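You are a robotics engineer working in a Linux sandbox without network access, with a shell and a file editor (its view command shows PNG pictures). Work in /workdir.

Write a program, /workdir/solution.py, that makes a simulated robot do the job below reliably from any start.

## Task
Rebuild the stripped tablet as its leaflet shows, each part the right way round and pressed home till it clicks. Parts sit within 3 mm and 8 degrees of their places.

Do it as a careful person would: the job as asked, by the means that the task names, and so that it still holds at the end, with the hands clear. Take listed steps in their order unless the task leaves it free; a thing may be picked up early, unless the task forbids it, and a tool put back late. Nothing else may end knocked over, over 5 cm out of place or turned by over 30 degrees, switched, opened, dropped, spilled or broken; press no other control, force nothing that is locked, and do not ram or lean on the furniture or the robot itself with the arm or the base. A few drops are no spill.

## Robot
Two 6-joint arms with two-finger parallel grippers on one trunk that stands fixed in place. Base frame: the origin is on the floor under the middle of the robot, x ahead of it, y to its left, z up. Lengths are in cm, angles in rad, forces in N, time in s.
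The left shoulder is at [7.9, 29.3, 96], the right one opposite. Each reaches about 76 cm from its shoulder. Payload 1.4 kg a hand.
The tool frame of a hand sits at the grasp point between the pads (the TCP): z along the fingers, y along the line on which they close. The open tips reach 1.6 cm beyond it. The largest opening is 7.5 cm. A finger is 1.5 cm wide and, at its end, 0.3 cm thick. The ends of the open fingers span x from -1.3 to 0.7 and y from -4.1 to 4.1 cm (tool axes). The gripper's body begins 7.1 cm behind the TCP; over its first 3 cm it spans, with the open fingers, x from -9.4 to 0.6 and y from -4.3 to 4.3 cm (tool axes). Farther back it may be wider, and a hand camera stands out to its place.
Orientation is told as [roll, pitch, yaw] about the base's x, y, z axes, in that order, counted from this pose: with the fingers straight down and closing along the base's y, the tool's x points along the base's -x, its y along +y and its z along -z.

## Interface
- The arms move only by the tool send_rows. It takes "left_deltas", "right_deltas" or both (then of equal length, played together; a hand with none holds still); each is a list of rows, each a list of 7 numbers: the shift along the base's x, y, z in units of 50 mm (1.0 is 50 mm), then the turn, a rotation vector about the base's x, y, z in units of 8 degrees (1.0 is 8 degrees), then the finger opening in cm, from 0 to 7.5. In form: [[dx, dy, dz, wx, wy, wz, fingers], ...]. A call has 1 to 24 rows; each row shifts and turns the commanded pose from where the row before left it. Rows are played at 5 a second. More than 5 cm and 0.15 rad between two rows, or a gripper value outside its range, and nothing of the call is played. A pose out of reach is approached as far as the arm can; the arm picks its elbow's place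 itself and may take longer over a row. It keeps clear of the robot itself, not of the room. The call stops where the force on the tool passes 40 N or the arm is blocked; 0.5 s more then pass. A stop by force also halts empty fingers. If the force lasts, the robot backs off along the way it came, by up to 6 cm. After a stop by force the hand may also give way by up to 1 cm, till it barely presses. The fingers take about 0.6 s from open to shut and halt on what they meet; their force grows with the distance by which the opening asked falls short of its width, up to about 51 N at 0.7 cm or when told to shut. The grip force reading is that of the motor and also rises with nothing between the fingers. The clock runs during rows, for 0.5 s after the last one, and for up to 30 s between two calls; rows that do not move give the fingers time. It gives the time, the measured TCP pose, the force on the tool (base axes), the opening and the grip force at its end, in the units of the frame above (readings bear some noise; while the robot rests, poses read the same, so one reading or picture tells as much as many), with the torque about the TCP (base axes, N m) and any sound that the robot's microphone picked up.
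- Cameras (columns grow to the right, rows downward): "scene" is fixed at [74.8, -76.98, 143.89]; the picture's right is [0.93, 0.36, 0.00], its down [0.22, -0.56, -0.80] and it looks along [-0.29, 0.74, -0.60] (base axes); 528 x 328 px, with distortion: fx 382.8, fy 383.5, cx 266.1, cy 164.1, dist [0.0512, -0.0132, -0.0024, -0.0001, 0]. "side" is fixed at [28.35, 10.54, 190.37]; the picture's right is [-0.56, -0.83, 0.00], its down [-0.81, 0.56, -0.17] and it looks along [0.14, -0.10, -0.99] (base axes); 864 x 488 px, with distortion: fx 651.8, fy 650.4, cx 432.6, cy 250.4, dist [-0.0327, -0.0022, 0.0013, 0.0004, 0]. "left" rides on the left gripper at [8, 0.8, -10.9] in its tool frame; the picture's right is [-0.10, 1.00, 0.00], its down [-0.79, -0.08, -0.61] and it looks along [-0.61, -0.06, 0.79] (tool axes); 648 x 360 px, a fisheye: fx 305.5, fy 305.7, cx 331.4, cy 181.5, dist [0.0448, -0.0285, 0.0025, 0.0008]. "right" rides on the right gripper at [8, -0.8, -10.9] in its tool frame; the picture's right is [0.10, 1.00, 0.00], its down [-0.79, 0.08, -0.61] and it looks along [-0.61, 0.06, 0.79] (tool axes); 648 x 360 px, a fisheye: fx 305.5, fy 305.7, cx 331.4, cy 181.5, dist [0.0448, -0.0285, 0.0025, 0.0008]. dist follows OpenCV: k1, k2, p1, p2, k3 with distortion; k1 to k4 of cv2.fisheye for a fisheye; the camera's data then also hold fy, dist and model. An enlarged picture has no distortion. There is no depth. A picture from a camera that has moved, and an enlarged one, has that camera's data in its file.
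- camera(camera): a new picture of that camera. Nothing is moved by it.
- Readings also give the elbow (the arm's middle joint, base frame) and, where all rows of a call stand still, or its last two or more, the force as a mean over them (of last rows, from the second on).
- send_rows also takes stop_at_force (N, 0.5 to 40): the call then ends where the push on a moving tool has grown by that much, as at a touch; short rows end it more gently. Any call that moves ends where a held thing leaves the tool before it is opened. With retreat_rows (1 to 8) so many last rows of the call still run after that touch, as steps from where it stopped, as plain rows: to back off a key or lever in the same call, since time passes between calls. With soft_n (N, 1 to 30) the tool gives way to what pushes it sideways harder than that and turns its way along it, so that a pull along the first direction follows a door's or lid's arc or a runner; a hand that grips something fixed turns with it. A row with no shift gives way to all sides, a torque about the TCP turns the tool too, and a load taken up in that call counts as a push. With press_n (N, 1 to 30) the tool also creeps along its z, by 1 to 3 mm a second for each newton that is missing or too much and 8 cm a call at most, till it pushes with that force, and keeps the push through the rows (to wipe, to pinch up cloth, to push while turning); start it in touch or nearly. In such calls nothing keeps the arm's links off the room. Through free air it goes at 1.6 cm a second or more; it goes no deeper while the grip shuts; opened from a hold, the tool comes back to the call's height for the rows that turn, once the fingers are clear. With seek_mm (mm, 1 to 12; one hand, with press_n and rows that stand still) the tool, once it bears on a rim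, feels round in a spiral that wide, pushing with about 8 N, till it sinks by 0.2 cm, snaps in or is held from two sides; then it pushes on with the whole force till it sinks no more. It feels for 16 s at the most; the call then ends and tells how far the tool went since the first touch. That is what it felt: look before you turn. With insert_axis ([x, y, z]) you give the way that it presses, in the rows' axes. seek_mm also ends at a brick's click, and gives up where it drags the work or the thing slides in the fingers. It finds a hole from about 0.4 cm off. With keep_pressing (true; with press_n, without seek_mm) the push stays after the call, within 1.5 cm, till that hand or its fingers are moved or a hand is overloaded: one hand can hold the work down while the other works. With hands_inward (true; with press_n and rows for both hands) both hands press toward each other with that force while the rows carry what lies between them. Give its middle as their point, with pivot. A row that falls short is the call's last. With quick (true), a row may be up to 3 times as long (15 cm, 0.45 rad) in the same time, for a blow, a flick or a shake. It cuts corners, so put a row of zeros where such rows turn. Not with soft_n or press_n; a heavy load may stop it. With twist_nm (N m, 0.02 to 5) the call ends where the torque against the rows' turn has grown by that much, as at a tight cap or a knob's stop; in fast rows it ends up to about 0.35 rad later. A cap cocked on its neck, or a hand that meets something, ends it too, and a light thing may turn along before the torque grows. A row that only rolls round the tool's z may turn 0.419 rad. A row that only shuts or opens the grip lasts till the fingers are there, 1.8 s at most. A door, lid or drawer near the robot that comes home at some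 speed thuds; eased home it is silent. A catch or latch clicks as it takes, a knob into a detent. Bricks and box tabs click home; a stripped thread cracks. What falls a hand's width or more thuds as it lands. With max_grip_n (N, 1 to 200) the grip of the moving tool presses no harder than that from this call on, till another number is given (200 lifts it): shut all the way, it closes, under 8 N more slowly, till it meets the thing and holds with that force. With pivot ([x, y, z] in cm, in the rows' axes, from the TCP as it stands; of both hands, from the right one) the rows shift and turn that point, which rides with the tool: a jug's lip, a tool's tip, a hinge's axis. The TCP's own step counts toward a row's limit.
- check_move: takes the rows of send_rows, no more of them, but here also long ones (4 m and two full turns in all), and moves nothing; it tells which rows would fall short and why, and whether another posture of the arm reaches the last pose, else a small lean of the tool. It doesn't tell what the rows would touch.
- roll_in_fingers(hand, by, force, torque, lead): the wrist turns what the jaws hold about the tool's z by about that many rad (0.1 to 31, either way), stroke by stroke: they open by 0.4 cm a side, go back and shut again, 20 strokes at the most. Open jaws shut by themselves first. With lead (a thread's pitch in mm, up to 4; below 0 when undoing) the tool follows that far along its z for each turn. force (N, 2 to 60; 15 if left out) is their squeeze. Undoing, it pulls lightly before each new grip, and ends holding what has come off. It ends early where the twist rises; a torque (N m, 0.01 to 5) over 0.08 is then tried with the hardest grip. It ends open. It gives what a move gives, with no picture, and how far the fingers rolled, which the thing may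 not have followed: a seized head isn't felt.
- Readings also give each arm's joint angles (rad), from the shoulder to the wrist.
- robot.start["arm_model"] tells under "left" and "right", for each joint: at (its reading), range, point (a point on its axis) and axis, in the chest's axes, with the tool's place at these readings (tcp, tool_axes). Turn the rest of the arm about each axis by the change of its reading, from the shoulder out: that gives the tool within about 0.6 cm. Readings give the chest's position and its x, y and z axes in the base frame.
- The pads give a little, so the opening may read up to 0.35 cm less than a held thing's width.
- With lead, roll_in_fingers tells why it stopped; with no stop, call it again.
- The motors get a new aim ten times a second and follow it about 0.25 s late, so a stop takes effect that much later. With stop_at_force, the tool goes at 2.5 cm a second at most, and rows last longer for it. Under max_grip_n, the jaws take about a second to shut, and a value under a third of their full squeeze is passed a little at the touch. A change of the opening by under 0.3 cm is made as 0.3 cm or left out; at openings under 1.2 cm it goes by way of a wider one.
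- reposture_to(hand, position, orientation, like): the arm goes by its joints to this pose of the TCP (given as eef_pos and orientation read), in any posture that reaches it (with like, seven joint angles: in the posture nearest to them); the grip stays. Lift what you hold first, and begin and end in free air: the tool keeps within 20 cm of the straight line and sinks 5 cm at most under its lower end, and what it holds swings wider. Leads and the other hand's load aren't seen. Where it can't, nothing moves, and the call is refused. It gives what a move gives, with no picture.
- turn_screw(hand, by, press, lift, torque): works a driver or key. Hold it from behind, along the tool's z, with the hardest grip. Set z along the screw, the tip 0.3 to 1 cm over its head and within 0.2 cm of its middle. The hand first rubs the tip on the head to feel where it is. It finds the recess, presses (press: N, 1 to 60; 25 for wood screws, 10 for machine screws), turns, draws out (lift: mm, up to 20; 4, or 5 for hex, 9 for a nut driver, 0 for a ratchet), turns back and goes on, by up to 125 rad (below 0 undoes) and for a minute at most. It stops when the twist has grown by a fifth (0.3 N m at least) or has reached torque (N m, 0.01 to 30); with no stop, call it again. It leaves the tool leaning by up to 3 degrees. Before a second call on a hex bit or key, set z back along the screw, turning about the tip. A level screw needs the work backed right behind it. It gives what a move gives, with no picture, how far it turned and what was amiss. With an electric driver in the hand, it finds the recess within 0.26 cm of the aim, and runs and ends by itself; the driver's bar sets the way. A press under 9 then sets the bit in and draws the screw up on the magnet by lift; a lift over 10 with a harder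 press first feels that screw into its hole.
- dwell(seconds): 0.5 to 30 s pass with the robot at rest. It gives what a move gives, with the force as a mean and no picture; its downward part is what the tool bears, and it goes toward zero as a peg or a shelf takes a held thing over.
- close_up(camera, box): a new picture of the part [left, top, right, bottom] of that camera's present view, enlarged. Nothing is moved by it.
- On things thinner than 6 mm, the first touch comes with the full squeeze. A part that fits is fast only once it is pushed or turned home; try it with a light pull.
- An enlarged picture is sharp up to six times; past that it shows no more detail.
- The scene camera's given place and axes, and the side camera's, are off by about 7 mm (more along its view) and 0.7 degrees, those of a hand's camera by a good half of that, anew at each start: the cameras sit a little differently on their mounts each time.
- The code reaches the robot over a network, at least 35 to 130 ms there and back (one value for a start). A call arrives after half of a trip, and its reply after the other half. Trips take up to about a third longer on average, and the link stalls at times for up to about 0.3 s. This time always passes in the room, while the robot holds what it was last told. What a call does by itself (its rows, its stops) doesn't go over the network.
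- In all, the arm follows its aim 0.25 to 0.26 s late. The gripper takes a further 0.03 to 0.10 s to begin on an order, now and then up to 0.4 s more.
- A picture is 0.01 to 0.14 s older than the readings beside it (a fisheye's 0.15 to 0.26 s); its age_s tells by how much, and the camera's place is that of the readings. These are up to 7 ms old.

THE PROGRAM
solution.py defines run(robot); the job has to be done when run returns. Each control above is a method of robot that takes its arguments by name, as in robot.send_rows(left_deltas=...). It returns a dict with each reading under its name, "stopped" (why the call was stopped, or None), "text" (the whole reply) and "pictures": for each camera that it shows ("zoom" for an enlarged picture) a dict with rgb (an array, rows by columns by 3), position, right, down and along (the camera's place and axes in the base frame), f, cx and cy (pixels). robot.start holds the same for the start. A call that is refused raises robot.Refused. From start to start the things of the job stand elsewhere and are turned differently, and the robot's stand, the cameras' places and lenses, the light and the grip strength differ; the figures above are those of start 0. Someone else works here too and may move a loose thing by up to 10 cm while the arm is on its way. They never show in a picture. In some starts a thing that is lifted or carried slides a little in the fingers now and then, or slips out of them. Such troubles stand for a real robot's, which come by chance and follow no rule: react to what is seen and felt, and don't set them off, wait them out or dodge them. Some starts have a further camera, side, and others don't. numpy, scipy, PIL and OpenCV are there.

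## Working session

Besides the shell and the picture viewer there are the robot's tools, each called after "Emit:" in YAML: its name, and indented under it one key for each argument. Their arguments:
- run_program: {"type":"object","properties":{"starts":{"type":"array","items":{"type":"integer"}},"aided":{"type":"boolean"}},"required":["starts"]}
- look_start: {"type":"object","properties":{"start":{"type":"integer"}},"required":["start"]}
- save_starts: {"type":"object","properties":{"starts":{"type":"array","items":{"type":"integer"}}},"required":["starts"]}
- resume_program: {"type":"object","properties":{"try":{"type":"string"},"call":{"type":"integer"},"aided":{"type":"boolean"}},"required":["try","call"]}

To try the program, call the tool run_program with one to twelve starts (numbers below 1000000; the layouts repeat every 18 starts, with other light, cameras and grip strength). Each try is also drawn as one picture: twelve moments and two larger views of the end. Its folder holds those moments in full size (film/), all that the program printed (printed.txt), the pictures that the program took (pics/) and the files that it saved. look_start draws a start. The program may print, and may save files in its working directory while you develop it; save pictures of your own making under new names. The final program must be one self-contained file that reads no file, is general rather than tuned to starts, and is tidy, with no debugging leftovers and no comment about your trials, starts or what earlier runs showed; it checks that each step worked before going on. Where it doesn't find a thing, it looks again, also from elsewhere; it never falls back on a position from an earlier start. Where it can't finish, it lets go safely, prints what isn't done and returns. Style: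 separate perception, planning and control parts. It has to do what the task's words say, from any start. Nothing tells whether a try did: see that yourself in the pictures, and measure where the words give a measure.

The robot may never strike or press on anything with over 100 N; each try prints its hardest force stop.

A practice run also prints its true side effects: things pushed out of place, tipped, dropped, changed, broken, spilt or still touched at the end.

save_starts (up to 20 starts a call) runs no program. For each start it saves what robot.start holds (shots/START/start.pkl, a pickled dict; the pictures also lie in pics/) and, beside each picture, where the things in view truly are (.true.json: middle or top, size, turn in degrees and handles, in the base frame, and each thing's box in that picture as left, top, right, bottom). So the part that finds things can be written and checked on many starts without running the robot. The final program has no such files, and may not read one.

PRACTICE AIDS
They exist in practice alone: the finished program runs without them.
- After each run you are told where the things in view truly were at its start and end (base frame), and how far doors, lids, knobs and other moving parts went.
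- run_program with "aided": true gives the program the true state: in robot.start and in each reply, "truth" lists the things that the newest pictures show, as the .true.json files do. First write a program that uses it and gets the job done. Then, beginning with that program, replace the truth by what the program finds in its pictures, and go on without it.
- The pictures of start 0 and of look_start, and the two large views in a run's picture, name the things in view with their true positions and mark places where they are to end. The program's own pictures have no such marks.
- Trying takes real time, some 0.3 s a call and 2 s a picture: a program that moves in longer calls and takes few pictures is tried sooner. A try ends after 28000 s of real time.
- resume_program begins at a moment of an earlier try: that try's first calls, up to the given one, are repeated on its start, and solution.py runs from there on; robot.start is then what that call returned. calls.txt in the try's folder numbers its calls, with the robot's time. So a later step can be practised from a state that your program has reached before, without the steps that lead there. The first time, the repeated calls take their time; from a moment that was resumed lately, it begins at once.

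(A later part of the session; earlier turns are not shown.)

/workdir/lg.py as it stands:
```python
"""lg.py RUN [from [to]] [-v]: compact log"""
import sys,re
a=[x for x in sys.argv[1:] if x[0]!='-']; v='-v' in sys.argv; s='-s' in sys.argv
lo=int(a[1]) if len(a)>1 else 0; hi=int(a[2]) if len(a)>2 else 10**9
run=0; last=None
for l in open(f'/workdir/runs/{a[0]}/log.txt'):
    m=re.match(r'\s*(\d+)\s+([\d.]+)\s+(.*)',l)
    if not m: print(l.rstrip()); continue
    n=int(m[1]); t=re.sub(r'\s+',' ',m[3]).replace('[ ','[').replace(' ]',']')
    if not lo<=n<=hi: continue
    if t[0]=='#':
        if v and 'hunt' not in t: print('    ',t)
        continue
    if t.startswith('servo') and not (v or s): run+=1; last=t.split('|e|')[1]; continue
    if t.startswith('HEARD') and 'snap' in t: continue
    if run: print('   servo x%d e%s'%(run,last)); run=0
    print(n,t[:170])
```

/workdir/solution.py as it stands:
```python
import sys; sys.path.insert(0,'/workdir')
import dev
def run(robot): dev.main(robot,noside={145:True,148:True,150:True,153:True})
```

```bash
cd /workdir; grep -n "def way_round" -A32 src/20_vision.py; grep -n "def likeness" -A28 src/20_vision.py; grep -n -i "cover" src/10_catalogue.py; cat src/25_scene.py
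```

```text
329:def way_round(picture, model, T):
330-    """How much better a picture shows a body at T than turned half round: about 1 for sure, -1 for
331-    surely not, and 0 if what tells the two apart is out of sight."""
332-    (this, faces), (other, others) = (render(picture, [(model, U)]) for U in (T, T @ flat(0, 0, 0, np.pi)))
333-    shown = ((faces >= 0) & (others >= 0) & ~picture.hidden)[..., None].astype(np.float32)
334-    scale = np.clip(0.08 * picture.f[0] / T[2, 3], 1, 3)
335-
336-    def detail(image):
337-        fine, coarse = (cv2.GaussianBlur(image * shown, (0, 0), sigma)
338-                        / (cv2.GaussianBlur(shown, (0, 0), sigma)[..., None] + 0.01) for sigma in (scale, 5 * scale))
339-        return (fine - coarse) * shown
340-
341-    gain = ((this * shown).sum() + 1) / ((picture.rgb * shown).sum() + 1)
342-    difference, seen = detail((this - other) / 2), detail(gain * picture.rgb - (this + other) / 2)
343-    return (difference * seen).sum() / ((difference ** 2).sum() + 4e5)
344-
345-
346-def clutter(picture, model, T):
347-    """The share of a body's bare faces, its underside and flanks, on which the picture shows a pattern.
348-    For the heat sink's top it is the other way round: that should show its fins."""
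349-    shown, T = facing(model, T)
350-    faces, kernel = render(picture, [(shown, T)])[1], np.ones((7, 7))
351-    inner = (faces >= 0) & (cv2.dilate(faces, kernel) == cv2.erode(faces, kernel)) & ~picture.hidden
352-    if shown is MODELS["heat sink"]:
353-        return max(0, 0.25 - 3 * (picture.pattern & inner).sum() / (inner.sum() + 30))
354-    bare = inner & ((faces % 2 == 1) | (shown is not model))
355-    return (picture.pattern & bare).sum() / (inner.sum() + 30)
356-
357-
358-# The hand's frame has the tool's axes and lies midway between the fingertips,
359-# at the corner that faces the camera. FINGER holds one finger's corners in it.
360-HAND = pose((0.5, 0, 1.6))
361-FINGER_END = 0.95       # width of a finger's flat end
307:def likeness(picture, model, T):
308-    """How well the colours on a body's upturned faces match the picture's, from 0 to 1."""
309-    model, T = facing(model, T)
310-    colours, faces = render(picture, [(model, T)])
311-    faces[picture.hidden] = -1
312-    sides = (0, 1) if abs(picture.told[2, :3] @ T[:3, 2]) < 0.8 else (0,)
313-    ratios, areas = [], []
314-    matt = {b.colour for b in model.blocks if b.z1 > b.z0 or not b.shiny}
315-    for colour, side in itertools.product(sorted(matt), sides):
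316-        where = np.isin(faces, [2 * k + side for k, b in enumerate(model.blocks) if b.colour == colour])
317-        if where.sum() >= 12:
318-            ratios.append(np.log((np.median(picture.rgb[where], 0) + 30) / (colours[where][0] + 30)))
319-            areas.append(where.sum())
320-    if not ratios:
321-        return 0.0
322-    ratios, weights = np.array(ratios), np.power(areas, 0.25)
323-    light = ratios.mean(1)
324-    tint = np.linalg.norm(ratios - light[:, None], axis=1)
325-    light -= np.clip(np.average(light, weights=weights), -0.35, 0.35)
326-    return float(np.exp(-np.average((tint / 0.3) ** 2 + (light / 0.5) ** 2, weights=weights)))
327-
328-
329-def way_round(picture, model, T):
330-    """How much better a picture shows a body at T than turned half round: about 1 for sure, -1 for
331-    surely not, and 0 if what tells the two apart is out of sight."""
332-    (this, faces), (other, others) = (render(picture, [(model, U)]) for U in (T, T @ flat(0, 0, 0, np.pi)))
333-    shown = ((faces >= 0) & (others >= 0) & ~picture.hidden)[..., None].astype(np.float32)
334-    scale = np.clip(0.08 * picture.f[0] / T[2, 3], 1, 3)
335-
183:def cover():
200:    "antenna": antenna(), "speaker": speaker(), "battery": battery(), "cover": cover(),
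216:    "cover": Handling(1.9, (2.36, 6.18), ((0, 0), (-8, -3), (8, 3))),
234:    Seat("cover", (0, 0, 0.13), None),
253:    for side in (-1, 1):        # the clips for the cover


def spread(model):
    """The search's pixels per cm and step of yaw that suit a model's size."""
    density = np.clip(12 / np.sqrt(model.radius), 2.0, 12.0)
    return density, 2.2 / (model.radius * density)


def misfit(model, A, B):
    """How far a model's corners lie from each other at two poses, along B's x or y at the most."""
    return np.abs(apply(inv(B) @ A, model.corners) - model.corners)[:, :2].max()


def alike(kind, T, reference):
    """Of the poses in which a part looks as at T, the one that is turned least from a reference."""
    period = SYMMETRY.get(kind, 2 * np.pi)
    return T @ flat(0, 0, 0, period * np.round(yaw_of(inv(T) @ reference) / period))


def distinct(found, spacing):
    """The poses of some (score, pose) pairs, the best first, but for those next to a better one."""
    poses = []
    for _, T in sorted(found, key=lambda item: -item[0]):
        poses += [T] if all(apart(T, U) > spacing for U in poses) else []
    return poses


def telling(picture, kind):
    """What a part is fitted to. The heat sink's fins would match one another, so only its outline counts."""
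    return picture.stencil(COPPER) if kind == "heat sink" else picture


def attitudes(kind):
    """The ways, other than level and upright, in which a part may come to lie, as turns about its middle."""
    model, turns = MODELS[kind], [(0, np.pi, 0)]
    for angle in np.arange(0, SYMMETRY.get(kind, 2 * np.pi) - 0.001, np.pi / 2):
        axis = np.array([np.cos(angle), np.sin(angle), 0])
        narrow = np.abs(axis[1::-1]) @ model.size[:2] < 3.7
        turns += [axis * np.radians(degrees) for degrees in ((45, 90, 140) if narrow else (12,))]
    return [pose(rot=turn(spin)) @ pose(-model.middle) for spin in turns]


class Thing:
    """A model at a pose in an anchor's frame; while a hand holds it, in that hand's frame."""

    def __init__(self, kind, anchor, local=np.eye(4), firm=True):
        self.kind, self.model = kind, MODELS[kind]
        self.anchor, self.local, self.holder = anchor, local, None
        self.grasped = None     # its pose in the hand when it was taken, or after it last slid
        self.width = None       # the fingers' opening when it was taken
        self.firm = firm        # it lies level at a known height
        self.fixed = False      # it has clicked home
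        self.lost = False       # it has to be looked for, starting where it was
        self.doubts = 0         # how many pictures running have shown it the other way round
        self.shifts = 0         # how often it has been moved to make it easier to take
        self.haunts = []        # the poses at which it has been missed since it was last held

    @property
    def pose(self):
        return (self.holder.hand(self.anchor) if self.holder else self.anchor.pose) @ self.local

    @property
    def riding(self):
        """Whether it lies firmly on the shell or the tray that carries its anchor."""
        return self.firm and not self.holder and self.local[2, 3] > -0.1

    @property
    def toppled(self):
        return tilt_of(self.pose) > 0.6

    @property
    def top(self):
        return apply(self.pose, self.model.skin)[:, 2].max()

    def rest(self, anchor, T, firm):
        self.anchor, self.local, self.holder = anchor, inv(anchor.pose) @ T, None
        self.firm, self.lost = firm, False


class Scene:
    """Everything found so far, kept up to date from the hands' pictures."""

    def __init__(self):
        self.things, self.bases = [], {}
        self.mat = None         # the shell's pose as it was found

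    def add(self, *arguments):
        self.things.append(Thing(*arguments))
        return self.things[-1]

    def add_base(self, name, T):
        """The shell, or a tray with the parts that belong on its pedestals."""
        self.bases[name] = self.add(name, Anchor(T))
        if name == "shell":
            self.mat = T
        for kind, x, y in TRAYS.get(name, []):
            if kind != "battery":
                self.add(kind, self.bases[name].anchor, flat(x, y, PEDESTAL))

    def move_anchor(self, anchor, T, doubt):
        """The shell or a tray has been moved with what rides on it; what lies beside it stays."""
        T = levelled(T, anchor.pose[2, 3])
        for thing in self.things:
            if thing.anchor is anchor and not thing.riding and not thing.holder:
                thing.local = inv(T) @ thing.pose
        anchor.pose = T
        anchor.jolt(doubt)

    def first(self, kind):
        return next(thing for thing in self.things if thing.kind == kind)

    def nearest_anchor(self, T):
        def distance(base):
            return np.linalg.norm(np.maximum(np.abs((inv(base.pose) @ T)[:2, 3]) - base.model.size[:2] / 2, 0))
        return min(self.bases.values(), key=distance).anchor

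    def lying(self, skip=()):
        return [t for t in self.things if not t.holder and not t.lost and t not in skip]

    def off_mat(self, points, margin=0):
        return (np.abs(apply(inv(self.mat), points)[:, :2] - MAT_MIDDLE) - margin > MAT_HALF).any(1)

    def ground(self, points, skip=(), overhead=True):
        """The height of whatever is topmost at each point, with or without what juts out overhead."""
        heights = MAT_TOP - MAT_THICKNESS * self.off_mat(points)
        for thing in self.lying(skip):
            T = thing.pose
            if np.linalg.norm(points[:, :2] - T[:2, 3], axis=1).min() < thing.model.radius + 0.5:
                local = apply(inv(T), points)
                tops = points[:, 2] + thing.model.height(local) - local[:, 2]
                heights = np.maximum(heights, tops * (overhead | (local[:, 2] > -0.25) | (thing.model.level < 0)))
        return heights

    def under(self, model, T, skip=(), margin=0.0):
        """The ground's heights over a model's footprint, widened by a margin."""
        x, y = (np.linspace(-half, half, int(half / 0.2) + 3) for half in model.size[:2] / 2 + margin)
        return self.ground(apply(T, np.stack(np.broadcast_arrays(x[:, None], y, 0), -1).reshape(-1, 3)), skip)

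    def ceiling(self, points, margin):
        """The top of the tallest thing that comes within a margin of each point, as seen from above."""
        heights = np.full(len(points), MAT_TOP)
        for thing in self.lying():
            frame = inv(levelled(thing.pose))
            outline, local = apply(frame @ thing.pose, thing.model.skin)[:, :2], apply(frame, points)[:, :2]
            near = ((local > outline.min(0) - margin) & (local < outline.max(0) + margin)).all(1)
            heights[near] = np.maximum(heights[near], thing.top)
        return heights

    def clearance(self, thing, T):
        """How high over the ground a thing would be at a pose. What only touches its flanks doesn't count."""
        points = apply(T, thing.model.skin)
        inward = (apply(T, thing.model.middle) - points) * (1, 1, 0)
        drawn = points + inward * np.minimum(1, 0.2 / (np.linalg.norm(inward, axis=1, keepdims=True) + 1e-9))
        return (points[:, 2] - self.ground(drawn, [thing], False)).min()

    def unrest(self, thing, T):
        """How far a thing's middle would sink if it tipped a little from a pose."""
        middle = pose(apply(T, thing.model.middle))
        tips = [middle @ pose(rot=turn(angle * np.array([np.cos(way), np.sin(way), 0]))) @ inv(middle) @ T
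                for angle in (0.25, 0.6) for way in yaw_of(T) + np.arange(4) * np.pi / 2]
        return max(0, max(self.clearance(thing, U) for U in tips) - self.clearance(thing, T))

    def settle(self, thing, T, camera, span):
        """A pose moved along a camera's line of sight, by up to `span` in height, till the thing touches the ground."""
        rises = np.arange(-span, span, 0.1)
        gaps = np.array([self.clearance(thing, at_height(T, camera, T[2, 3] + rise)) for rise in rises])
        best = np.argmin(np.maximum(np.abs(gaps), 0.05) + 0.03 * np.abs(rises))
        return at_height(T, camera, T[2, 3] + rises[best] - np.clip(gaps[best], -0.1, 0.1))

    def balanced(self, thing, T):
        """Whether the ground bears a level thing on all sides of its middle."""
        reach = 0.12 * thing.model.size[:2]
        under = self.ground(apply(T, np.c_[rounded(0, 0, *2 * reach), np.zeros(4)]), [thing])
        return under.min() > T[2, 3] - 0.04

    # -- looking

    def bodies(self, arm, camera, skip):
        """The known things but those to skip, in the camera's frame."""
        return [(t.model, inv(arm.mount) @ t.local if t.holder is arm else inv(camera) @ t.pose)
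                for t in self.things if not t.lost and t not in skip]

    def sight(self, arm, picture, anchor, skip, reach):
        """Where a picture shows the hand to be, as (pose, covariance), by the things that ride
        on an anchor. They are searched for within `reach` if need be. None if they don't show."""
        members = [t for t in self.lying(skip) if t.anchor is anchor and t.riding]
        if not members:
            return None
        believed, doubt = arm.hand(anchor), arm.belief.doubt(arm.q, anchor)
        camera, pivot = believed @ arm.mount, flat(*believed[:3, 3])
        group = [(t.model, inv(pivot) @ t.pose) for t in members]
        held = [t for t in self.things if t.holder is arm]
        context = [(t.model, inv(arm.mount) @ t.local) for t in held]
        riders = [(m, inv(pivot) @ camera @ T) for m, T in self.bodies(arm, camera, members + held)]

        def match(guess, sigma, slack, start=None):
            return fit(picture, group, guess, sigma, context, slack, start, riders)

        def guesses():
            yield inv(camera) @ pivot
            yaws = yaw_of(anchor.pose) + np.linspace(-0.32, 0.32, 9)
            for rise in (0, 1.2, -1.2, 2.4, -2.4)[:(reach > 0) * (5 if doubt[2] > 0.4 else 1)]:
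                centre = anchor.pose[:3, 3] + (0, 0, rise)
                for _, T in search(picture, camera, [(t.model, t.local) for t in members], centre, reach, yaws, 3, count=2):
                    yield inv(camera) @ T @ inv(anchor.pose) @ pivot

        best = match(inv(camera) @ pivot, 2 * doubt, 0.1 if doubt[:3].max() < 0.15 else 0.5)
        if best.score < 0.8 and doubt[:3].max() < 0.15:
            best = max(best, match(inv(camera) @ pivot, 2 * doubt, 0.5), key=lambda r: r.score)
        if best.score < 0.75 and (best.count > 200 * best.score or doubt[0] > 0.8):
            loose = np.maximum(3 * doubt, (2, 2, 0.3, 0.015, 0.015, 0.1))
            for guess in guesses():
                result = match(guess, loose, 0.3, match(guess, loose, 1.4).pose)
                if result.score > max(0.55, best.score + 0.08) and result.count > max(250, best.count):
                    best = result
                if best.score > 0.62:
                    break
        TRACE("sight", arm, picture, [(m, best.pose @ P) for m, P in group], context + [(m, best.pose @ P) for m, P in riders], best)  # DEV
        if best.score < 0.55 or best.count < 100 or best.score * best.count < 95:
            return None
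        return pivot @ inv(best.pose) @ inv(arm.mount), 4 * best.covariance + np.diag(np.repeat([0.005, 0.0005], 3) ** 2)

    def measure(self, arm, picture, thing, expected, sigma, slack):
        """Fit a thing that is expected at a pose in its anchor's frame, or in the hand that
        holds it. The result's pose is in that same frame."""
        camera = arm.camera(thing.anchor)
        frame = inv(arm.mount) if thing.holder is arm else inv(camera) @ thing.anchor.pose
        context = self.bodies(arm, camera, [thing])
        pivot = expected if thing.holder else levelled(expected)
        result = fit(telling(picture, thing.kind), [(thing.model, inv(pivot) @ expected)], frame @ pivot, sigma, context, slack)
        T = result.pose @ inv(pivot) @ expected
        TRACE("measure " + thing.kind, arm, picture, [(thing.model, T)], context, result)  # DEV
        quality = result.score * min(1.0, result.count / 25, 4 * likeness(picture, thing.model, T))
        return result._replace(pose=alike(thing.kind, inv(frame) @ T, expected), score=quality)

    def track(self, arm, picture, thing, grounded):
        """Fit a lying thing near where it was. `grounded` tells that the picture also shows where
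        the ground is. Returns the fit's quality, its pose in the anchor's frame and whether it is firm."""
        def attempt(local, firm, height, tilt, reaches=((0.35, 0.1), (1.2, 0.3))):
            best = None
            for slack, spin in reaches:
                result = self.measure(arm, picture, thing, local, (slack, slack, height, tilt, tilt, spin), slack)
                best = result if best is None or result.score > best.score else best
                if best.score > 0.7:
                    break
            return best.score, levelled(best.pose, local[2, 3]) if firm else best.pose, firm

        if grounded and thing.firm:
            return attempt(thing.local, True, 0.03, 0.006)
        score, local, _ = attempt(thing.local, False, 0.3, 0.06)
        if not grounded or thing.kind == "cover":
            return score, local, thing.firm
        frame, camera = thing.anchor.pose, arm.camera(thing.anchor)
        resting = inv(frame) @ self.settle(thing, frame @ local, camera, 0.8)
        options = [(0, (score, local, False)), (0.06, attempt(resting, False, 0.05, 0.06, [(0.2, 0.1)]))]
        if tilt_of(local) < 0.3:
            T = self.settle(thing, frame @ levelled(local), camera, 0.8)
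            if self.balanced(thing, T):
                options.append((0.1, attempt(inv(frame) @ T, True, 0.03, 0.006, [(0.3, 0.1)])))
        return max(options, key=lambda option: option[0] + option[1][0])[1]

    def oddity(self, picture, camera, anchor):
        """The place on the shell or a tray where a picture shows most that nothing known accounts for,
        as (how much, pose)."""
        base = next(base for base in self.bases.values() if base.anchor is anchor)
        strange = strange_edges(picture, [(t.model, inv(camera) @ t.pose) for t in [base] + self.lying([base])])
        x, y = (np.arange(-half, half, 0.05) for half in base.model.size[:2] / 2)
        points = apply(base.pose, np.stack(np.broadcast_arrays(x[:, None], y, 0.4), -1))
        uv = picture.project(apply(inv(camera), points))
        density = cv2.GaussianBlur(sample(strange.astype(np.float32), uv) * picture.shows(uv), (0, 0), 12)
        return density.max(), pose(points.reshape(-1, 3)[density.argmax()])

    def hunt(self, picture, camera, thing, centre, reach, toppled=True):
        """Where a lost thing may be within reach of a place, the likeliest first, as (quality, pose).
        If it doesn't show level, it is looked for leaning and in the ways in which it may have toppled."""
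        model, period = thing.model, SYMMETRY.get(thing.kind, 2 * np.pi)
        density, stride = spread(model)
        known = outlines(picture, [(t.model, inv(camera) @ t.pose) for t in self.lying()])
        shapes = telling(picture, thing.kind)

        def roughs(attitude, period, count):
            yaws = np.linspace(0, period, int(period / stride) + 1, endpoint=False)
            middle = np.r_[centre[:2], MAT_TOP + 0.8]
            return [(score, T @ attitude) for score, T in
                    search(picture, camera, [(model, attitude)], middle, reach, yaws, density, count, False, known)]

        def judge(rough, tilt, flips):
            guess = inv(camera) @ self.settle(thing, rough, camera, 1.6)
            about = pose(apply(guess, model.middle), camera[:3, :3].T)
            fits = [(fit(shapes, [(model, P)], about, (1, 1, 0.2, tilt, tilt, 0.2), slack=2 / density), P)
                    for P in (inv(about) @ guess @ flat(0, 0, 0, flip) for flip in flips)]
            result, P = max(fits, key=lambda item: item[0].evidence)
            seen = result.pose @ P
            uv = picture.project(apply(seen, model.points[~model.lower])).astype(int)
            shown = picture.shows(uv)
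            novelty = 1 - known[tuple(uv[shown].T[::-1])].sum() / len(uv)
            T = camera @ seen
            quality = result.score ** (1 + (facing(model, seen)[0] is not model)) * likeness(picture, model, seen) ** 0.3
            quality *= 1 - min(0.5, 2 * clutter(picture, model, seen))
            quality *= np.prod(np.minimum(1, (result.count / 40, 0.55 + novelty, 1.5 * shown.mean())))
            if abs(unit(seen[:3, 3]) @ seen[:3, 2]) + model.size[2] / model.size[:2].min() < 0.4:
                quality = min(quality, 0.54)    # seen edge on, it can't be told from any other line
            TRACE("hunt %s q=%.2f" % (thing.kind, quality), None, picture, [(model, seen)], [], result) if quality > 0.2 else 0  # DEV
            twin = any(apart(t.pose, T) < max(1.2, 0.6 * model.radius) and t.kind == thing.kind for t in self.lying())
            if twin or self.off_mat(T[None, :3, 3], 7) and apart(T, thing.pose) > 13:
                quality = 0.0
            weight = result.evidence ** 0.3 * (1 + 0.1 * (T[:3, 2] @ thing.pose[:3, 2] > 0.85))
            if toppled and quality > 0.4:
                weight *= 1 - min(0.25, self.unrest(thing, self.settle(thing, T, camera, 0.5)))
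            return quality, weight, alike(thing.kind, T, thing.pose)

        flips = (0, np.pi)[:1 + (period > 4)]
        found = [judge(T, 0.07, flips) for _, T in roughs(pose(-model.middle), period, 8)]
        if thing.kind != "cover" and all(quality < 0.8 for quality, _, _ in found):
            others = [item for attitude in attitudes(thing.kind) if toppled or tilt_of(attitude) < 0.6
                      for item in roughs(attitude, 2 * np.pi, 3)]
            found += [judge(T, 0.2, flips) for _, T in sorted(others, key=lambda item: -item[0])[:16 if toppled else 6]]
        found.sort(key=lambda item: -item[0] * item[1])
        return [(quality, T) for quality, _, T in found if quality > 0.4]
```

```bash
cd /workdir; cat src/30_kinematics.py; ls runs | tail -30; df -h . | tail -1
```

```text
# ============================================================================
# Planning
# ============================================================================

JOINTS = [0, 1, 3, 4, 5, 6]     # the six real joints among the seven readings
DOWN = np.diag([-1.0, 1.0, -1.0])   # the tool's axes with the fingers straight down
OPEN = 7.5                      # the fingers' widest opening
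STIFFNESS = np.array([8000, 8000, 8000, 1000, 1000, 1000.0])    # of the joints, in N cm per radian
SIGHT_LINE = np.array([-0.41, 0, 0.91])     # through the middle of the close view, in the hand's axes


class Chain:
    """One arm: a turning base, three joints in its plane, and two at the wrist."""

    def __init__(self, start, side):
        model = start["arm_model"][side]
        chest = pose(start["chest position"], np.array(start["chest axes"]).T)
        self.limits = np.array(model["range"])[JOINTS]
        self.points = apply(chest, np.array(model["point"])[JOINTS])
        self.axes = unit(np.array(model["axis"])[JOINTS] @ chest[:3, :3].T)
        self.tool = chest @ pose(model["tcp"], Rotation.from_matrix(np.array(model["tool_axes"]).T).as_matrix())
        self.tool, self.points, self.axes = self.frames(-np.array(model["at"])[JOINTS])
        self.wrist = np.array([self.points[5, 0], self.points[4, 1], self.points[4, 2]])
        self.limits[2, 0] = -np.arctan2(*(self.points[3] - self.points[2])[[0, 2]])     # a straight elbow

    def within(self, q, margin):
        """The nearest joint angles that keep a margin from the limits."""
        return np.clip(q, self.limits[:, 0] + margin, self.limits[:, 1] - margin)

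    def frames(self, q):
        """The tool's pose and every joint's point and axis at the angles q."""
        T, points, axes = np.eye(4), [], []
        for point, axis, angle in zip(self.points, self.axes, q):
            points.append(apply(T, point))
            axes.append(T[:3, :3] @ axis)
            R = turn(axis * angle)
            T = T @ pose(point - R @ point, R)
        return T @ self.tool, np.array(points), np.array(axes)

    def forward(self, q):
        return self.frames(q)[0]

    def jacobian(self, q):
        """Shift of the TCP and turn of the tool (base axes) per radian of each joint."""
        T, points, axes = self.frames(q)
        return np.vstack([np.cross(axes, T[:3, 3] - points).T, axes.T])

    def lever(self, q, point):
        """Shift of a point that rides with the tool, per radian of each joint."""
        _, points, axes = self.frames(q)
        return np.cross(axes, point - points).T

    def inverse(self, T):
        """Joint angles for a tool pose, and the room left to the nearest limit:
        cm of stretch, or tenths of a radian at a joint. Below zero it is out of reach."""
        base, shoulder, elbow, forearm = self.points[:4]
        wrist = apply(T @ inv(self.tool), self.wrist)
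        azimuth = np.arctan2(wrist[1] - base[1], wrist[0] - base[0])
        plane = turn((0, 0, -azimuth))
        z = plane @ T[:3, 2]
        lean = np.arctan2(z[0], z[2]) % (2 * np.pi)
        span = (plane @ (wrist - base) + base - shoulder
                - (self.wrist[2] - forearm[2]) * np.array([np.sin(lean), 0, np.cos(lean)]))[[0, 2]]
        upper, lower = (elbow - shoulder)[[0, 2]], (forearm - elbow)[[0, 2]]
        a, b, c = (np.linalg.norm(v) for v in (upper, lower, span))
        bend = np.arccos(np.clip((c * c - a * a - b * b) / (2 * a * b), -1, 1))
        q = np.zeros(6)
        q[0] = azimuth * self.axes[0, 2]
        q[1] = np.arctan2(*span) - np.arctan2(b * np.sin(bend), a + b * np.cos(bend))
        q[2] = bend - np.arctan2(*lower)
        q[3] = lean - q[1] - q[2]
        q[4] = np.arccos(np.clip(z[1] * self.tool[1, 2], -1, 1))
        R = turn((0, 0, azimuth)) @ turn((0, lean, 0)) @ turn(self.axes[4] * q[4])
        q[5] = rotvec(R.T @ T[:3, :3] @ self.tool[:3, :3].T) @ self.axes[5]
        margins = np.minimum(q - self.limits[:, 0], self.limits[:, 1] - q)
        return q, min(a + b - c, 10 * margins.min())

    def solve(self, T):
        """Joint angles that match a pose within reach exactly."""
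        q = self.inverse(T)[0]
        for _ in range(2):
            now = self.forward(q)
            error = np.r_[T[:3, 3] - now[:3, 3], rotvec(T[:3, :3] @ now[:3, :3].T)]
            q = q + np.clip(np.linalg.lstsq(self.jacobian(q), error, rcond=1e-5)[0], -0.01, 0.01)
        return q
041_start121
041_start122
041_start123
041_start124
041_start125
041_start126
041_start127
041_start128
041_start129
041_start130
041_start131
042_start132
042_start133
042_start134
042_start135
042_start136
042_start137
042_start138
042_start139
042_start140
042_start141
042_start142
042_start143
043_start135
044_start142
045_start133
047_start146
047_start147
047_start148
047_start153
/dev/vda        252G  7.8G   74G  10% /
```

```bash
cd /workdir; grep -h "meet the other" runs/*/printed.txt | cut -c1-220 | sort | uniq -c | sort -rn | head -20; grep -l "meet the other" runs/*/printed.txt; echo; grep -h "WAY.*cover" runs/0[34]*/printed.txt | awk '{for(i=1;i<=NF;i++) if($i=="WAY") print $(i+1)}' | sort -n | uniq -c | head -30; grep -h "other way round" runs/0[34]*/printed.txt | cut -c1-120 | sed 's/^[0-9 ]*//' | sort | uniq -c
```

```text
      2 The left hand could not be taken clear: left hand out of reach, approached as far as the arm can: row 1 (row 1: the arm would meet the other arm; short by 1.5 cm and 0.017 rad).
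      2 Not done (left hand out of reach, approached as far as the arm can: row 1 (row 1: the arm would meet the other arm; short by 2.6 cm and 0.017 rad)): cover.
      1 The left hand could not be taken clear: left hand out of reach, approached as far as the arm can: row 5 (row 5: the arm would meet the other arm; short by 0.4 cm and 0.0 rad).
      1 The left hand could not be taken clear: left hand out of reach, approached as far as the arm can: row 1 (row 1: the arm would meet the other arm; short by 1.6 cm and 0.017 rad).
      1 Not done (left hand out of reach, approached as far as the arm can: row 4 (row 4: the arm would meet the other arm; short by 2.0 cm and 0.0 rad)): cover.
      1 Not done (left hand out of reach, approached as far as the arm can: row 1 (row 1: the arm would meet the other arm; short by 1.6 cm and 0.017 rad)): cover.
runs/020_start10/printed.txt
runs/020_start19/printed.txt
runs/020_start25/printed.txt
runs/020_start28/printed.txt
```

```bash
cd /workdir; sed -n 180,216p src/10_catalogue.py; for r in runs/04[1-7]_start*; do s=${r##*start}; if [ $((s%18)) -eq 2 ]; then echo "== $r"; python lg.py ${r#runs/} | sed -n '/== fit cover/,$p' | grep -v "servo\|watch\|WAY 0.00" | cut -c1-200 | head -40; fi; done; for r in runs/03*_start*; do s=${r##*start}; if [ $((s%18)) -eq 2 ]; then echo "== $r"; python lg.py ${r#runs/} | sed -n '/== fit cover/,$p' | grep -v "servo\|watch\|WAY 0.00" | cut -c1-200 | head -24; fi; done
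```

```text
                  mark(0, 3.95, 1.6, 0.5, top, RED), mark(1.52, 2.62, 1.31, 1.31, top, (115, 113, 112))])


def cover():
    top = 0.88
    feet = [mark(sx * 10.78, sy * 6.8, 2.0, 2.0, 0.99, ORANGE, 0.7) for sx, sy in ((-1, -1), (1, -1), (1, 1))]
    posts = [box(0, sy * 2.62, 2.0, 0.8, 1.05, 2.38, ORANGE, 0.1) for sy in (-1, 1)]
    return Model([box(0, 0, 24, 16, 0, top, DARK, 1.2), *feet, mark(-11.13, 7.1, 1.2, 1.2, 0.99, ORANGE, 0.4),
                  mark(-9.2, 5.71, 1.7, 1.72, 1.02, (140, 140, 140), 0.85),
                  mark(-9.2, 5.71, 1.3, 1.3, 1.04, BLACK, 0.65),
                  mark(0, 0, 6.86, 6.86, 0.99, (40, 40, 43), 3.42), *posts,
                  box(0, 0, 2.36, 6.18, 2.38, 3.11, ORANGE, 0.2)], top)


MODELS = {
    "main board": main_board(), "socket board": socket_board(),
    "large can": shield_can(2.6), "small can": shield_can(1.8),
    "heat sink": heat_sink(), "ribbon": ribbon(), "modem": modem(),
    "selfie camera": selfie_camera(), "rear camera": rear_camera(),
    "motor": motor(), "headphone socket": headphone_socket(),
    "antenna": antenna(), "speaker": speaker(), "battery": battery(), "cover": cover(),
}

# Parts that look the same after this much of a turn.
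SYMMETRY = {"large can": np.pi, "small can": np.pi, "heat sink": np.pi, "motor": 0.01}

# How a part is handled: the height of the fingertips above its underside, the size of what
# they close on, where it is pressed home, and along which axis its seat leaves them no room.
Handling = namedtuple("Handling", "tips size spots cramped", defaults=(None, ((0, 0),), None))
HANDLING = {
    "main board": Handling(-0.12), "socket board": Handling(-0.12, spots=((0, -0.4),), cramped=1),
    "large can": Handling(-0.12), "small can": Handling(-0.12), "heat sink": Handling(-0.12),
    "ribbon": Handling(0.0, spots=((0, 0), (0, 5.0), (0, -5.0))),
    "modem": Handling(-0.06), "selfie camera": Handling(0.14), "rear camera": Handling(0.25),
    "motor": Handling(0.0), "headphone socket": Handling(0.17), "antenna": Handling(0.15),
    "speaker": Handling(0.25), "battery": Handling(0.24),
    "cover": Handling(1.9, (2.36, 6.18), ((0, 0), (-8, -3), (8, 3))),
== runs/041_start128
1256 CHECKPOINT 1256 == fit cover pics 391 real 2726s cpu 287s
1256 haul 4.5 against inf [-9. 0. 0.]
1256 slide cover left spot [0. -6.7 0.88] shift [-9. 0. 0.] pitch 28
1262 SETBACK out of reach
1262 haul 5.1 against inf [-12. 0. 0.]
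1262 slide cover left spot [-10.7 -6.7 0.99] shift [-12. 0. 0.] pitch 34
1273 went [-13.125 -0.366 -1.16] hand turned [-0.01 0.041 -0.014] lag [-0.009 0.011 0.042 0.092 0.021 -0.03]
1274 went [-13.094 -0.347 -1.129] hand turned [-0.01 0.039 -0.014] lag [-0.008 -0. 0.032 0.073 0.029 -0.018]
1275 went [-13.073 -0.317 -1.11] hand turned [-0.009 0.039 -0.012] lag [-0.007 -0.012 0.021 0.054 0.036 -0.007]
1280 SETBACK the cover is not where it was
1283 JUMP [-0.575 0.041 0.26 0.012 -0.004 0.007] doubt 0.21
1285 oddity 0.148 [53.063 33.502 75.05]
1288 oddity 0.169 [51.85 28.856 75.05]
1288 found cover 0.93 [70.457 29.363 74.276] yaw -68 tilt 0
1288 haul 6.0 against 7.9 [-2.298 1.928 0.]
1288 route left cost 7.9 + 0.1 pitch 38 at [-0. -2.17 1.9] w 2.4 open 3.4 4.359999999999999 final tilt 0.00
1301 closed w 2.37 tips at [0.019 -2.234 1.752]
1339 landed [-0.017 -0.029 0.094 -0.008 0.003 -0.001] gap -0.00 drop 0.00
1343 lies [-0.015 -0.028 0.008 0.001 0.002 -0.001]
1354 pushed 12 lag 7.8 tip [-0.021 0.167 3.136]
1355 pushed 18 lag 11.0 tip [0.007 0.162 3.121]
1356 pushed 24 lag 14.0 tip [-0.004 0.139 3.008]
1363 DONE cover [-0.02 0.006 -0.025 -0. 0.001 -0.001] 
1363 shell at [0.331 -7.201 0. 0. 0. 0.056]
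1363 slide cover right spot [-0. 0. 3.11] shift [4.994 0.242 0.] pitch 20
1376 went [4.482 0.495 -0.31] hand turned [-0.008 0.011 0.012] lag [-0.032 0.074 -0.001 -0.058 0.067 -0.014]
1381 SETBACK the shell or a tray has moved
1381 shell at [-0.337 -3.1 0. 0. 0. 0.036]
1381 slide cover right spot [-0. 0. 3.11] shift [3.101 -0.329 0.] pitch 20
1390 went [3.012 -0.324 -0.345] hand turned [-0.005 0.002 0.004] lag [-0.03 0.076 0.005 -0.016 0.08 -0.008]
1394 SETBACK the shell or a tray has moved
1394 shell at [-0.253 -0.541 0. 0. 0. 0.013]
== runs/047_start146
1372 CHECKPOINT 1372 == fit cover pics 422 real 2075s cpu 418s
1372 haul 5.2 against inf [-10.5 0. 0.]
1372 slide cover left spot [0. -6.7 0.88] shift [-10.5 0. 0.] pitch 34
1388 went [-10.836 0.241 -0.277] hand turned [-0.002 0.011 0.017] lag [0.01 0.017 0.05 0.116 -0.013 0.03]
1392 dragged to [66.346 26.833 73.987] yaw -90 tilt 0
1392 haul 3.0 against 4.6 [-2.298 1.928 0.]
1392 route left cost 4.6 + 0.1 pitch 34 at [-0. -1.136 1.9] w 2.4 open 3.4 4.359999999999999 final tilt 0.00
1400 WAY -0.16 cover
1402 WAY -0.06 cover
1415 closed w 2.36 tips at [0.018 -1.158 1.943]
1439 landed [0.003 0.016 0.055 0.001 0.01 -0.] gap -0.08 drop 0.00
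1443 lies [0.009 0.013 -0.013 0. 0.001 0.]
1454 pushed 12 lag 7.8 tip [-0.144 0.065 3.199]
1455 pushed 18 lag 10.9 tip [-0.138 0.054 3.195]
1456 pushed 24 lag 14.0 tip [-0.154 0.066 3.198]
1457 STOPPED send_rows stopped in row 4 (left hand): the arm was blocked (hand on something outside); the commanded pose is now the measured one
1463 DONE cover [-0.02 0.01 -0.029 -0. 0. 0.] 
1463 shell at [2.345 -10.17 0. 0. 0. 0.033]
1463 slide cover right spot [-0. 0. 3.11] shift [4.866 1.15 0.] pitch 20
1476 went [4.187 1.172 -0.149] hand turned [-0.01 0.022 0.005] lag [-0.023 0.072 -0.007 -0.093 0.011 -0.025]
1481 SETBACK the shell or a tray has moved
1481 shell at [1.282 -6.402 0. 0. 0. 0.033]
1481 slide cover right spot [-0. 0. 3.11] shift [4.897 1.009 0.] pitch 20
1490 went [4.142 1.075 -0.36] hand turned [-0.012 0.021 0.011] lag [-0.026 0.079 -0.015 -0.047 0.056 -0.003]
1491 went [4.75 1.024 -0.302] hand turned [-0.003 0.009 0.007] lag [-0.026 0.066 0.002 -0.061 0.058 0.003]
1496 SETBACK the shell or a tray has moved
1496 shell at [0.229 -2.734 0. 0. 0. 0.043]
1496 slide cover right spot [-0. 0. 3.11] shift [2.732 0.244 0.] pitch 20
1506 went [1.779 0.328 -0.291] hand turned [-0.018 0.031 0.008] lag [-0.033 0.081 0.012 -0.055 -0.009 -0.024]
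1507 went [1.801 0.279 -0.282] hand turned [-0.016 0.031 0.01] lag [-0.04 0.079 0.016 -0.091 -0.005 -0.023]
1508 went [3.83 0.289 -0.219] hand turned [0.026 -0.024 0.001] lag [-0.028 0.065 0.025 -0.051 0.008 -0.014]
1513 SETBACK the shell or a tray has moved
1513 shell at [0.114 -1.277 0. 0. 0. 0.036]
== runs/031_start38
1240 CHECKPOINT 1240 == fit cover pics 388 real 1815s cpu 182s
1240 haul 5.3 against inf [-11.276 4.104 0.]
1240 slide cover left spot [0. -6.7 0.88] shift [-11.276 4.104 0.] pitch 34
1256 went [-11.666 3.956 -0.262] hand turned [0. 0.016 -0.005] lag [-0.018 0.019 0.044 0.112 -0.023 0.012]
1260 dragged to [65.524 30.489 73.93] yaw -88 tilt 0
1260 route left cost 2.8 + 0.1 pitch 28 at [-0. -2.249 1.9] w 2.4 open 2.9 4.359999999999999 final tilt 0.00
1287 closed w 2.37 tips at [-0.017 -2.379 1.756]
1319 landed [0.015 -0.026 0.097 -0.007 -0.001 -0.001] gap 0.03 drop 0.00
1323 lies [0.06 -0.038 0.064 -0.002 0.003 0.012]
1346 pushed 12 lag 7.2 tip [-0.3 -0.069 3.017]
1347 pushed 18 lag 10.3 tip [-0.311 -0.064 3.044]
1348 pushed 24 lag 13.3 tip [-0.309 -0.038 3.005]
1349 STOPPED send_rows stopped in row 5 (left hand): the arm was blocked (hand on something outside); the commanded pose is now the measured one
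1351 SETBACK stopped in row 5 (left hand): the arm was blocked (hand on something outside); the commanded pose is now the measured one
1355 DONE cover [0.017 -0.038 0.035 -0.001 0.002 0.007] 
1355 shell at [2.999 -12.08 0. 0. 0. -0.034]
1355 slide cover right spot [0. 0. 3.11] shift [12.101 2.913 0.] pitch 20
1372 went [11.094 3.077 -0.264] hand turned [-0.013 0.033 0.018] lag [-0.026 0.067 0. -0.053 0.033 0.001]
1373 went [11.835 2.994 -0.197] hand turned [0.002 0.012 0.011] lag [-0.026 0.062 0.006 -0.063 0.043 0.009]
1378 SETBACK the shell or a tray has moved
1378 shell at [-0.126 -1.779 0. 0. 0. -0.048]
== runs/034_start74
1387 CHECKPOINT 1387 == fit cover pics 434 real 2672s cpu 236s
1387 haul 5.8 against inf [-10.5 0. 0.]
1387 slide cover left spot [-10.7 -6.7 0.99] shift [-10.5 0. 0.] pitch 34
1399 went [-11.652 -0.16 -1.215] hand turned [-0.009 0.047 -0.01] lag [-0.008 0.002 0.05 0.086 0.02 -0.028]
1400 went [-11.634 -0.141 -1.189] hand turned [-0.007 0.038 -0.009] lag [-0.004 -0.009 0.036 0.071 0.025 -0.017]
1401 went [-11.667 -0.103 -1.147] hand turned [-0.004 0.038 -0.008] lag [-0. -0.017 0.019 0.058 0.028 -0.004]
1406 SETBACK the cover is not where it was
1412 found cover 0.94 [70.678 28.866 74.205] yaw -70 tilt 0
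1412 haul 6.5 against 10.1 [-2.298 1.928 0.]
1412 route left cost 10.1 + 0.1 pitch 38 at [-0. -2.17 1.9] w 2.4 open 3.4 4.359999999999999 final tilt 0.00
1439 closed w 2.36 tips at [0.033 -2.143 1.938]
1476 landed [-0.037 -0.014 0.014 -0.002 0.005 -0.002] gap -0.06 drop 0.00
1480 lies [-0.027 -0.019 -0.008 0. 0.001 -0.001]
1491 pushed 12 lag 8.0 tip [-0.085 0.075 3.115]
1492 pushed 18 lag 11.2 tip [-0.053 0.109 3.083]
1493 pushed 24 lag 14.1 tip [-0.137 0.069 2.96]
1500 DONE cover [-0.01 0.001 0.006 0. 0.002 -0.001] 
1500 shell at [-0.15 -9.043 0. 0. 0. 0.106]
1500 slide cover right spot [0. 0. 3.11] shift [9.043 -0.178 0.] pitch 28
1513 went [7.929 0.498 -0.246] hand turned [0.004 0.036 0.014] lag [-0.039 0.079 0.008 -0.027 0.009 -0.027]
1514 went [8.938 0.171 -0.201] hand turned [0.018 0.014 0.019] lag [-0.037 0.07 0.021 -0.035 0.038 -0.018]
1519 SETBACK the shell or a tray has moved
1519 shell at [-0.755 -1.42 0. 0. 0. 0.063]
== runs/035_start92
1303 CHECKPOINT 1303 == fit cover pics 411 real 2534s cpu 270s
1303 haul 5.3 against inf [-10.5 0. 0.]
1303 slide cover left spot [0. -6.7 0.88] shift [-10.5 0. 0.] pitch 34
1316 went [-10.952 0.246 -0.515] hand turned [0. 0.013 0.014] lag [0.009 0.014 0.05 0.111 -0.011 0.035]
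1320 dragged to [67.032 25.429 73.948] yaw -84 tilt 0
1320 route left cost 3.4 + 0.1 pitch 28 at [-0. -2.249 1.9] w 2.4 open 3.4 4.359999999999999 final tilt 0.00
1361 closed w 2.38 tips at [-0.004 -2.431 1.962]
1389 landed [0.018 0.019 0.274 0.008 -0.001 -0.002] gap 0.20 drop 0.00
1392 landed [-0.039 -0.017 0.112 0.005 0.001 -0.001] gap 0.05 drop 0.00
1396 lies [-0.036 -0.02 -0.02 0.001 0.002 -0.001]
1411 pushed 12 lag 8.2 tip [-0.196 0.136 2.958]
1412 pushed 18 lag 11.7 tip [-0.178 0.194 2.962]
1413 pushed 24 lag 14.9 tip [-0.219 0.194 2.842]
1420 DONE cover [-0.03 0.014 -0.035 0. 0.001 -0.001] 
1420 shell at [-0.643 -8.109 0. 0. 0. 0.171]
1420 slide cover right spot [0. 0. 3.11] shift [8.102 -0.727 0.] pitch 20
1433 went [6.99 -0.407 -0.281] hand turned [-0.005 0.035 0.009] lag [-0.038 0.085 -0.004 -0.032 0. -0.025]
1434 went [8.789 -0.831 -0.267] hand turned [0.02 -0.007 0.007] lag [-0.025 0.072 0.008 -0.015 0.02 -0.01]
1439 SETBACK the shell or a tray has moved
1439 shell at [0.014 -0.063 0. 0. 0. 0.339]
== runs/038_start110
1752 CHECKPOINT 1752 == fit cover pics 543 real 4348s cpu 298s
1752 haul 4.6 against inf [-10.5 0. 0.]
1752 slide cover left spot [0. -6.7 0.88] shift [-10.5 0. 0.] pitch 34
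1765 went [-11.233 0.24 -0.271] hand turned [0.002 0.016 0.014] lag [0.008 0.025 0.036 0.115 -0.016 0.035]
1766 went [-11.265 0.21 -0.308] hand turned [0.003 0.019 0.014] lag [0.007 0.032 0.018 0.106 -0.024 0.023]
1767 went [-11.263 0.197 -0.272] hand turned [0.004 0.024 0.013] lag [0.007 0.038 0.008 0.086 -0.031 0.011]
1772 dragged to [66.904 26.594 73.953] yaw -92 tilt 0
1772 route left cost 2.9 + 0.1 pitch 28 at [-0. -2.249 1.9] w 2.4 open 3.4 4.359999999999999 final tilt 0.00
1802 closed w 2.37 tips at [-0.008 -2.058 1.736]
1818 JUMP [-0.349 -0.314 0.141 -0.007 0.016 -0.007] doubt 0.11
1820 JUMP [-0.347 -0.313 0.139 -0.007 0.015 -0.007] doubt 0.11
1839 JUMP [-0.309 -0.298 0.039 -0.006 0.013 -0.009] doubt 0.11
1841 JUMP [-0.309 -0.3 0.042 -0.006 0.013 -0.009] doubt 0.11
1842 landed [-0.058 0.084 -0.073 -0.004 0.001 0.01] gap -0.12 drop 0.00
1850 JUMP [-0.284 -0.273 0.032 -0.005 0.012 -0.008] doubt 0.11
1852 JUMP [-0.293 -0.257 0.034 -0.006 0.011 -0.009] doubt 0.11
1853 landed [-0.08 0.066 -0.03 -0.007 0.002 0.008] gap -0.11 drop 0.00
1857 lies [-0.095 0.067 -0.134 -0.008 -0.001 0.009]
1868 pushed 12 lag 7.2 tip [-0.312 -0.039 3.113]
1869 pushed 18 lag 10.1 tip [-0.318 -0.047 3.101]
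1870 pushed 24 lag 12.8 tip [-0.313 -0.091 2.981]
1877 DONE cover [-0.108 0.12 -0.171 -0.01 -0.002 0.012] 
1877 shell at [-0.346 -8.425 0. 0. 0. 0.019]
1877 slide cover left spot [0. 0. 3.11] shift [8.429 -0.24 0.] pitch 20
```

```bash
cd /workdir; for s in 10 19; do echo == $s; python lg.py 020_start$s | sed -n '/== fit cover/,$p' | grep -v "WAY 0.00" | cut -c1-260 | head -36; done; grep -n "def post" -A14 src_020/35_planner.py
```

```text
== 10
1026 CHECKPOINT 1026 == fit cover pics 381 real 1370s cpu 129s
1026 route left cost 0.0 + 0.1 pitch 10 at [-0. -0.4 1.95] w 2.3 open 2.8 4.33 final tilt 0.00
   servo x5 e 0.2
1044 closed w 2.35 tips at [-0.021 -0.529 1.492]
1050 SETBACK left hand out of reach, approached as far as the arm can: row 13 (row 13: the arm would meet the other arm; short by 2.9 cm and 0.0 rad)
1050 route left cost 0.0 + 0.1 pitch 9 at [-0.02 -0.531 1.495] w 2.5 open 3.0 None final tilt 0.00
1054 SETBACK left hand out of reach, approached as far as the arm can: row 1 (row 1: the arm would meet the other arm; short by 2.8 cm and 0.035 rad)
1054 route left cost 0.0 + 0.1 pitch 10 at [0.026 -0.501 1.544] w 2.5 open 3.0 None final tilt 0.00
1058 SETBACK left hand out of reach, approached as far as the arm can: row 1 (row 1: the arm would meet the other arm; short by 1.7 cm and 0.017 rad)
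1058 route left cost 0.0 + 0.1 pitch 10 at [0.022 -0.502 1.548] w 2.5 open 3.0 None final tilt 0.00
1062 SETBACK left hand out of reach, approached as far as the arm can: row 2 (row 2: the arm would meet the other arm; short by 1.5 cm and 0.017 rad)
1062 route left cost 0.0 + 0.1 pitch 10 at [0.023 -0.502 1.55] w 2.5 open 3.0 None final tilt 0.00
1070 SETBACK left hand out of reach, approached as far as the arm can: row 2 (row 2: the arm would meet the other arm; short by 0.4 cm and 0.0 rad)
1070 route left cost 0.0 + 0.1 pitch 10 at [0.023 -0.506 1.555] w 2.5 open 3.0 None final tilt 0.00
1078 SETBACK left hand out of reach, approached as far as the arm can: row 1 (row 1: the arm would meet the other arm; short by 1.0 cm and 0.017 rad)
1078 route left cost 0.0 + 0.1 pitch 10 at [0.028 -0.504 1.545] w 2.5 open 3.0 None final tilt 0.00
1086 SETBACK left hand out of reach, approached as far as the arm can: row 1 (row 1: the arm would meet the other arm; short by 1.5 cm and 0.017 rad)
1086 route left cost 0.0 + 0.1 pitch 10 at [0.027 -0.505 1.546] w 2.5 open 3.0 None final tilt 0.00
1094 SETBACK left hand out of reach, approached as far as the arm can: row 1 (row 1: the arm would meet the other arm; short by 1.5 cm and 0.017 rad)
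1094 route left cost 0.0 + 0.1 pitch 10 at [0.028 -0.505 1.548] w 2.5 open 3.0 None final tilt 0.00
1102 SETBACK left hand out of reach, approached as far as the arm can: row 1 (row 1: the arm would meet the other arm; short by 1.6 cm and 0.017 rad)
1102 route left cost 0.0 + 0.1 pitch 10 at [0.027 -0.505 1.546] w 2.5 open 3.0 None final tilt 0.00
1110 SETBACK left hand out of reach, approached as far as the arm can: row 1 (row 1: the arm would meet the other arm; short by 1.6 cm and 0.017 rad)
== 19
289 CHECKPOINT 289 == fit cover pics 117 real 446s cpu 59s
289 route left cost 0.0 + 0.1 pitch 10 at [-0. -0.4 1.95] w 2.3 open 2.8 4.33 final tilt 0.00
   servo x4 e 0.5
306 closed w 2.35 tips at [-0.019 -0.56 1.96]
313 SETBACK left hand out of reach, approached as far as the arm can: row 12 (row 12: the arm would meet the other arm; short by 2.0 cm and 0.017 rad)
313 route left cost 0.0 + 0.1 pitch 9 at [-0.018 -0.561 1.959] w 2.5 open 3.0 None final tilt 0.00
317 SETBACK left hand out of reach, approached as far as the arm can: row 1 (row 1: the arm would meet the other arm; short by 2.7 cm and 0.017 rad)
317 route left cost 0.0 + 0.1 pitch 9 at [-0.02 -0.561 1.963] w 2.5 open 3.0 None final tilt 0.00
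321 SETBACK left hand out of reach, approached as far as the arm can: row 1 (row 1: the arm would meet the other arm; short by 1.4 cm and 0.017 rad)
321 route left cost 0.0 + 0.1 pitch 9 at [-0.021 -0.56 1.964] w 2.5 open 3.0 None final tilt 0.00
325 SETBACK left hand out of reach, approached as far as the arm can: row 1 (row 1: the arm would meet the other arm; short by 0.4 cm and 0.0 rad)
325 route left cost 0.0 + 0.1 pitch 9 at [-0.02 -0.56 1.963] w 2.5 open 3.0 None final tilt 0.00
333 SETBACK left hand out of reach, approached as far as the arm can: row 1 (row 1: the arm would meet the other arm; short by 0.4 cm and 0.0 rad)
333 route left cost 0.0 + 0.1 pitch 9 at [-0.02 -0.56 1.964] w 2.5 open 3.0 None final tilt 0.00
341 SETBACK left hand out of reach, approached as far as the arm can: row 1 (row 1: the arm would meet the other arm; short by 2.1 cm and 0.017 rad)
341 route left cost 0.0 + 0.1 pitch 9 at [-0.02 -0.561 1.966] w 2.5 open 3.0 None final tilt 0.00
349 SETBACK left hand out of reach, approached as far as the arm can: row 1 (row 1: the arm would meet the other arm; short by 2.7 cm and 0.017 rad)
349 route left cost 0.0 + 0.1 pitch 9 at [-0.02 -0.561 1.966] w 2.5 open 3.0 None final tilt 0.00
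357 SETBACK left hand out of reach, approached as far as the arm can: row 1 (row 1: the arm would meet the other arm; short by 2.5 cm and 0.017 rad)
357 route left cost 0.0 + 0.1 pitch 9 at [-0.019 -0.561 1.965] w 2.5 open 3.0 None final tilt 0.00
365 SETBACK left hand out of reach, approached as far as the arm can: row 1 (row 1: the arm would meet the other arm; short by 2.5 cm and 0.017 rad)
365 route left cost 0.0 + 0.1 pitch 9 at [-0.02 -0.561 1.966] w 2.5 open 3.0 None final tilt 0.00
373 SETBACK left hand out of reach, approached as far as the arm can: row 1 (row 1: the arm would meet the other arm; short by 2.6 cm and 0.017 rad)
```

```bash
cd /workdir; cat hk_motor.py; cat build.py; cat ed.py; grep -n "def CHECKPOINT" -A25 devlib.py dev.py | head -60
```

```text
num=int(os.getcwd().split('start')[-1].split('/')[0])
job.left=[job.left[0]._replace(at=(*job.left[0].at,np.radians({142:50,133:-70}[num])))]
job.run()
"""python build.py            -> core.py (with DEV lines)
python build.py final      -> also solution.py (self-contained)
python build.py dev "k=v"  -> also solution.py stub calling dev.main(robot, k=v)"""
import glob,sys,re
src=''.join(open(f).read() for f in sorted(glob.glob('/workdir/src/*.py')))
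open('/workdir/core.py','w').write(src.rstrip()+'\n')
if len(sys.argv)>1 and sys.argv[1]=='final':
    out='\n'.join(l for l in src.split('\n') if not l.endswith('# DEV'))
    out=re.sub(r'\n+(# =====+\n# \w)',r'\n\n\n\1',out).rstrip()+'\n'
    compile(out,'solution.py','exec'); open('/workdir/solution.py','w').write(out); print(len(out.split('\n')),'lines')
if len(sys.argv)>1 and sys.argv[1]=='dev':
    open('/workdir/solution.py','w').write("import sys; sys.path.insert(0,'/workdir')\nimport dev\ndef run(robot): dev.main(robot,%s)\n"%(sys.argv[2] if len(sys.argv)>2 else ''))
def sub(name,old,new,count=1):
    import glob
    p=glob.glob('/workdir/src/%s*.py'%name)[0]; s=open(p).read()
    assert s.count(old)>=1,('MISSING',name,old[:70])
    assert count!=1 or s.count(old)==1,('AMBIGUOUS',name,old[:70])
    open(p,'w').write(s.replace(old,new))
def between(name,start,end,new):
    import glob
    p=glob.glob('/workdir/src/%s*.py'%name)[0]; s=open(p).read()
    i=s.index(start); j=s.index(end,i+1) if end else len(s)
    open(p,'w').write(s[:i]+new+s[j:])
```

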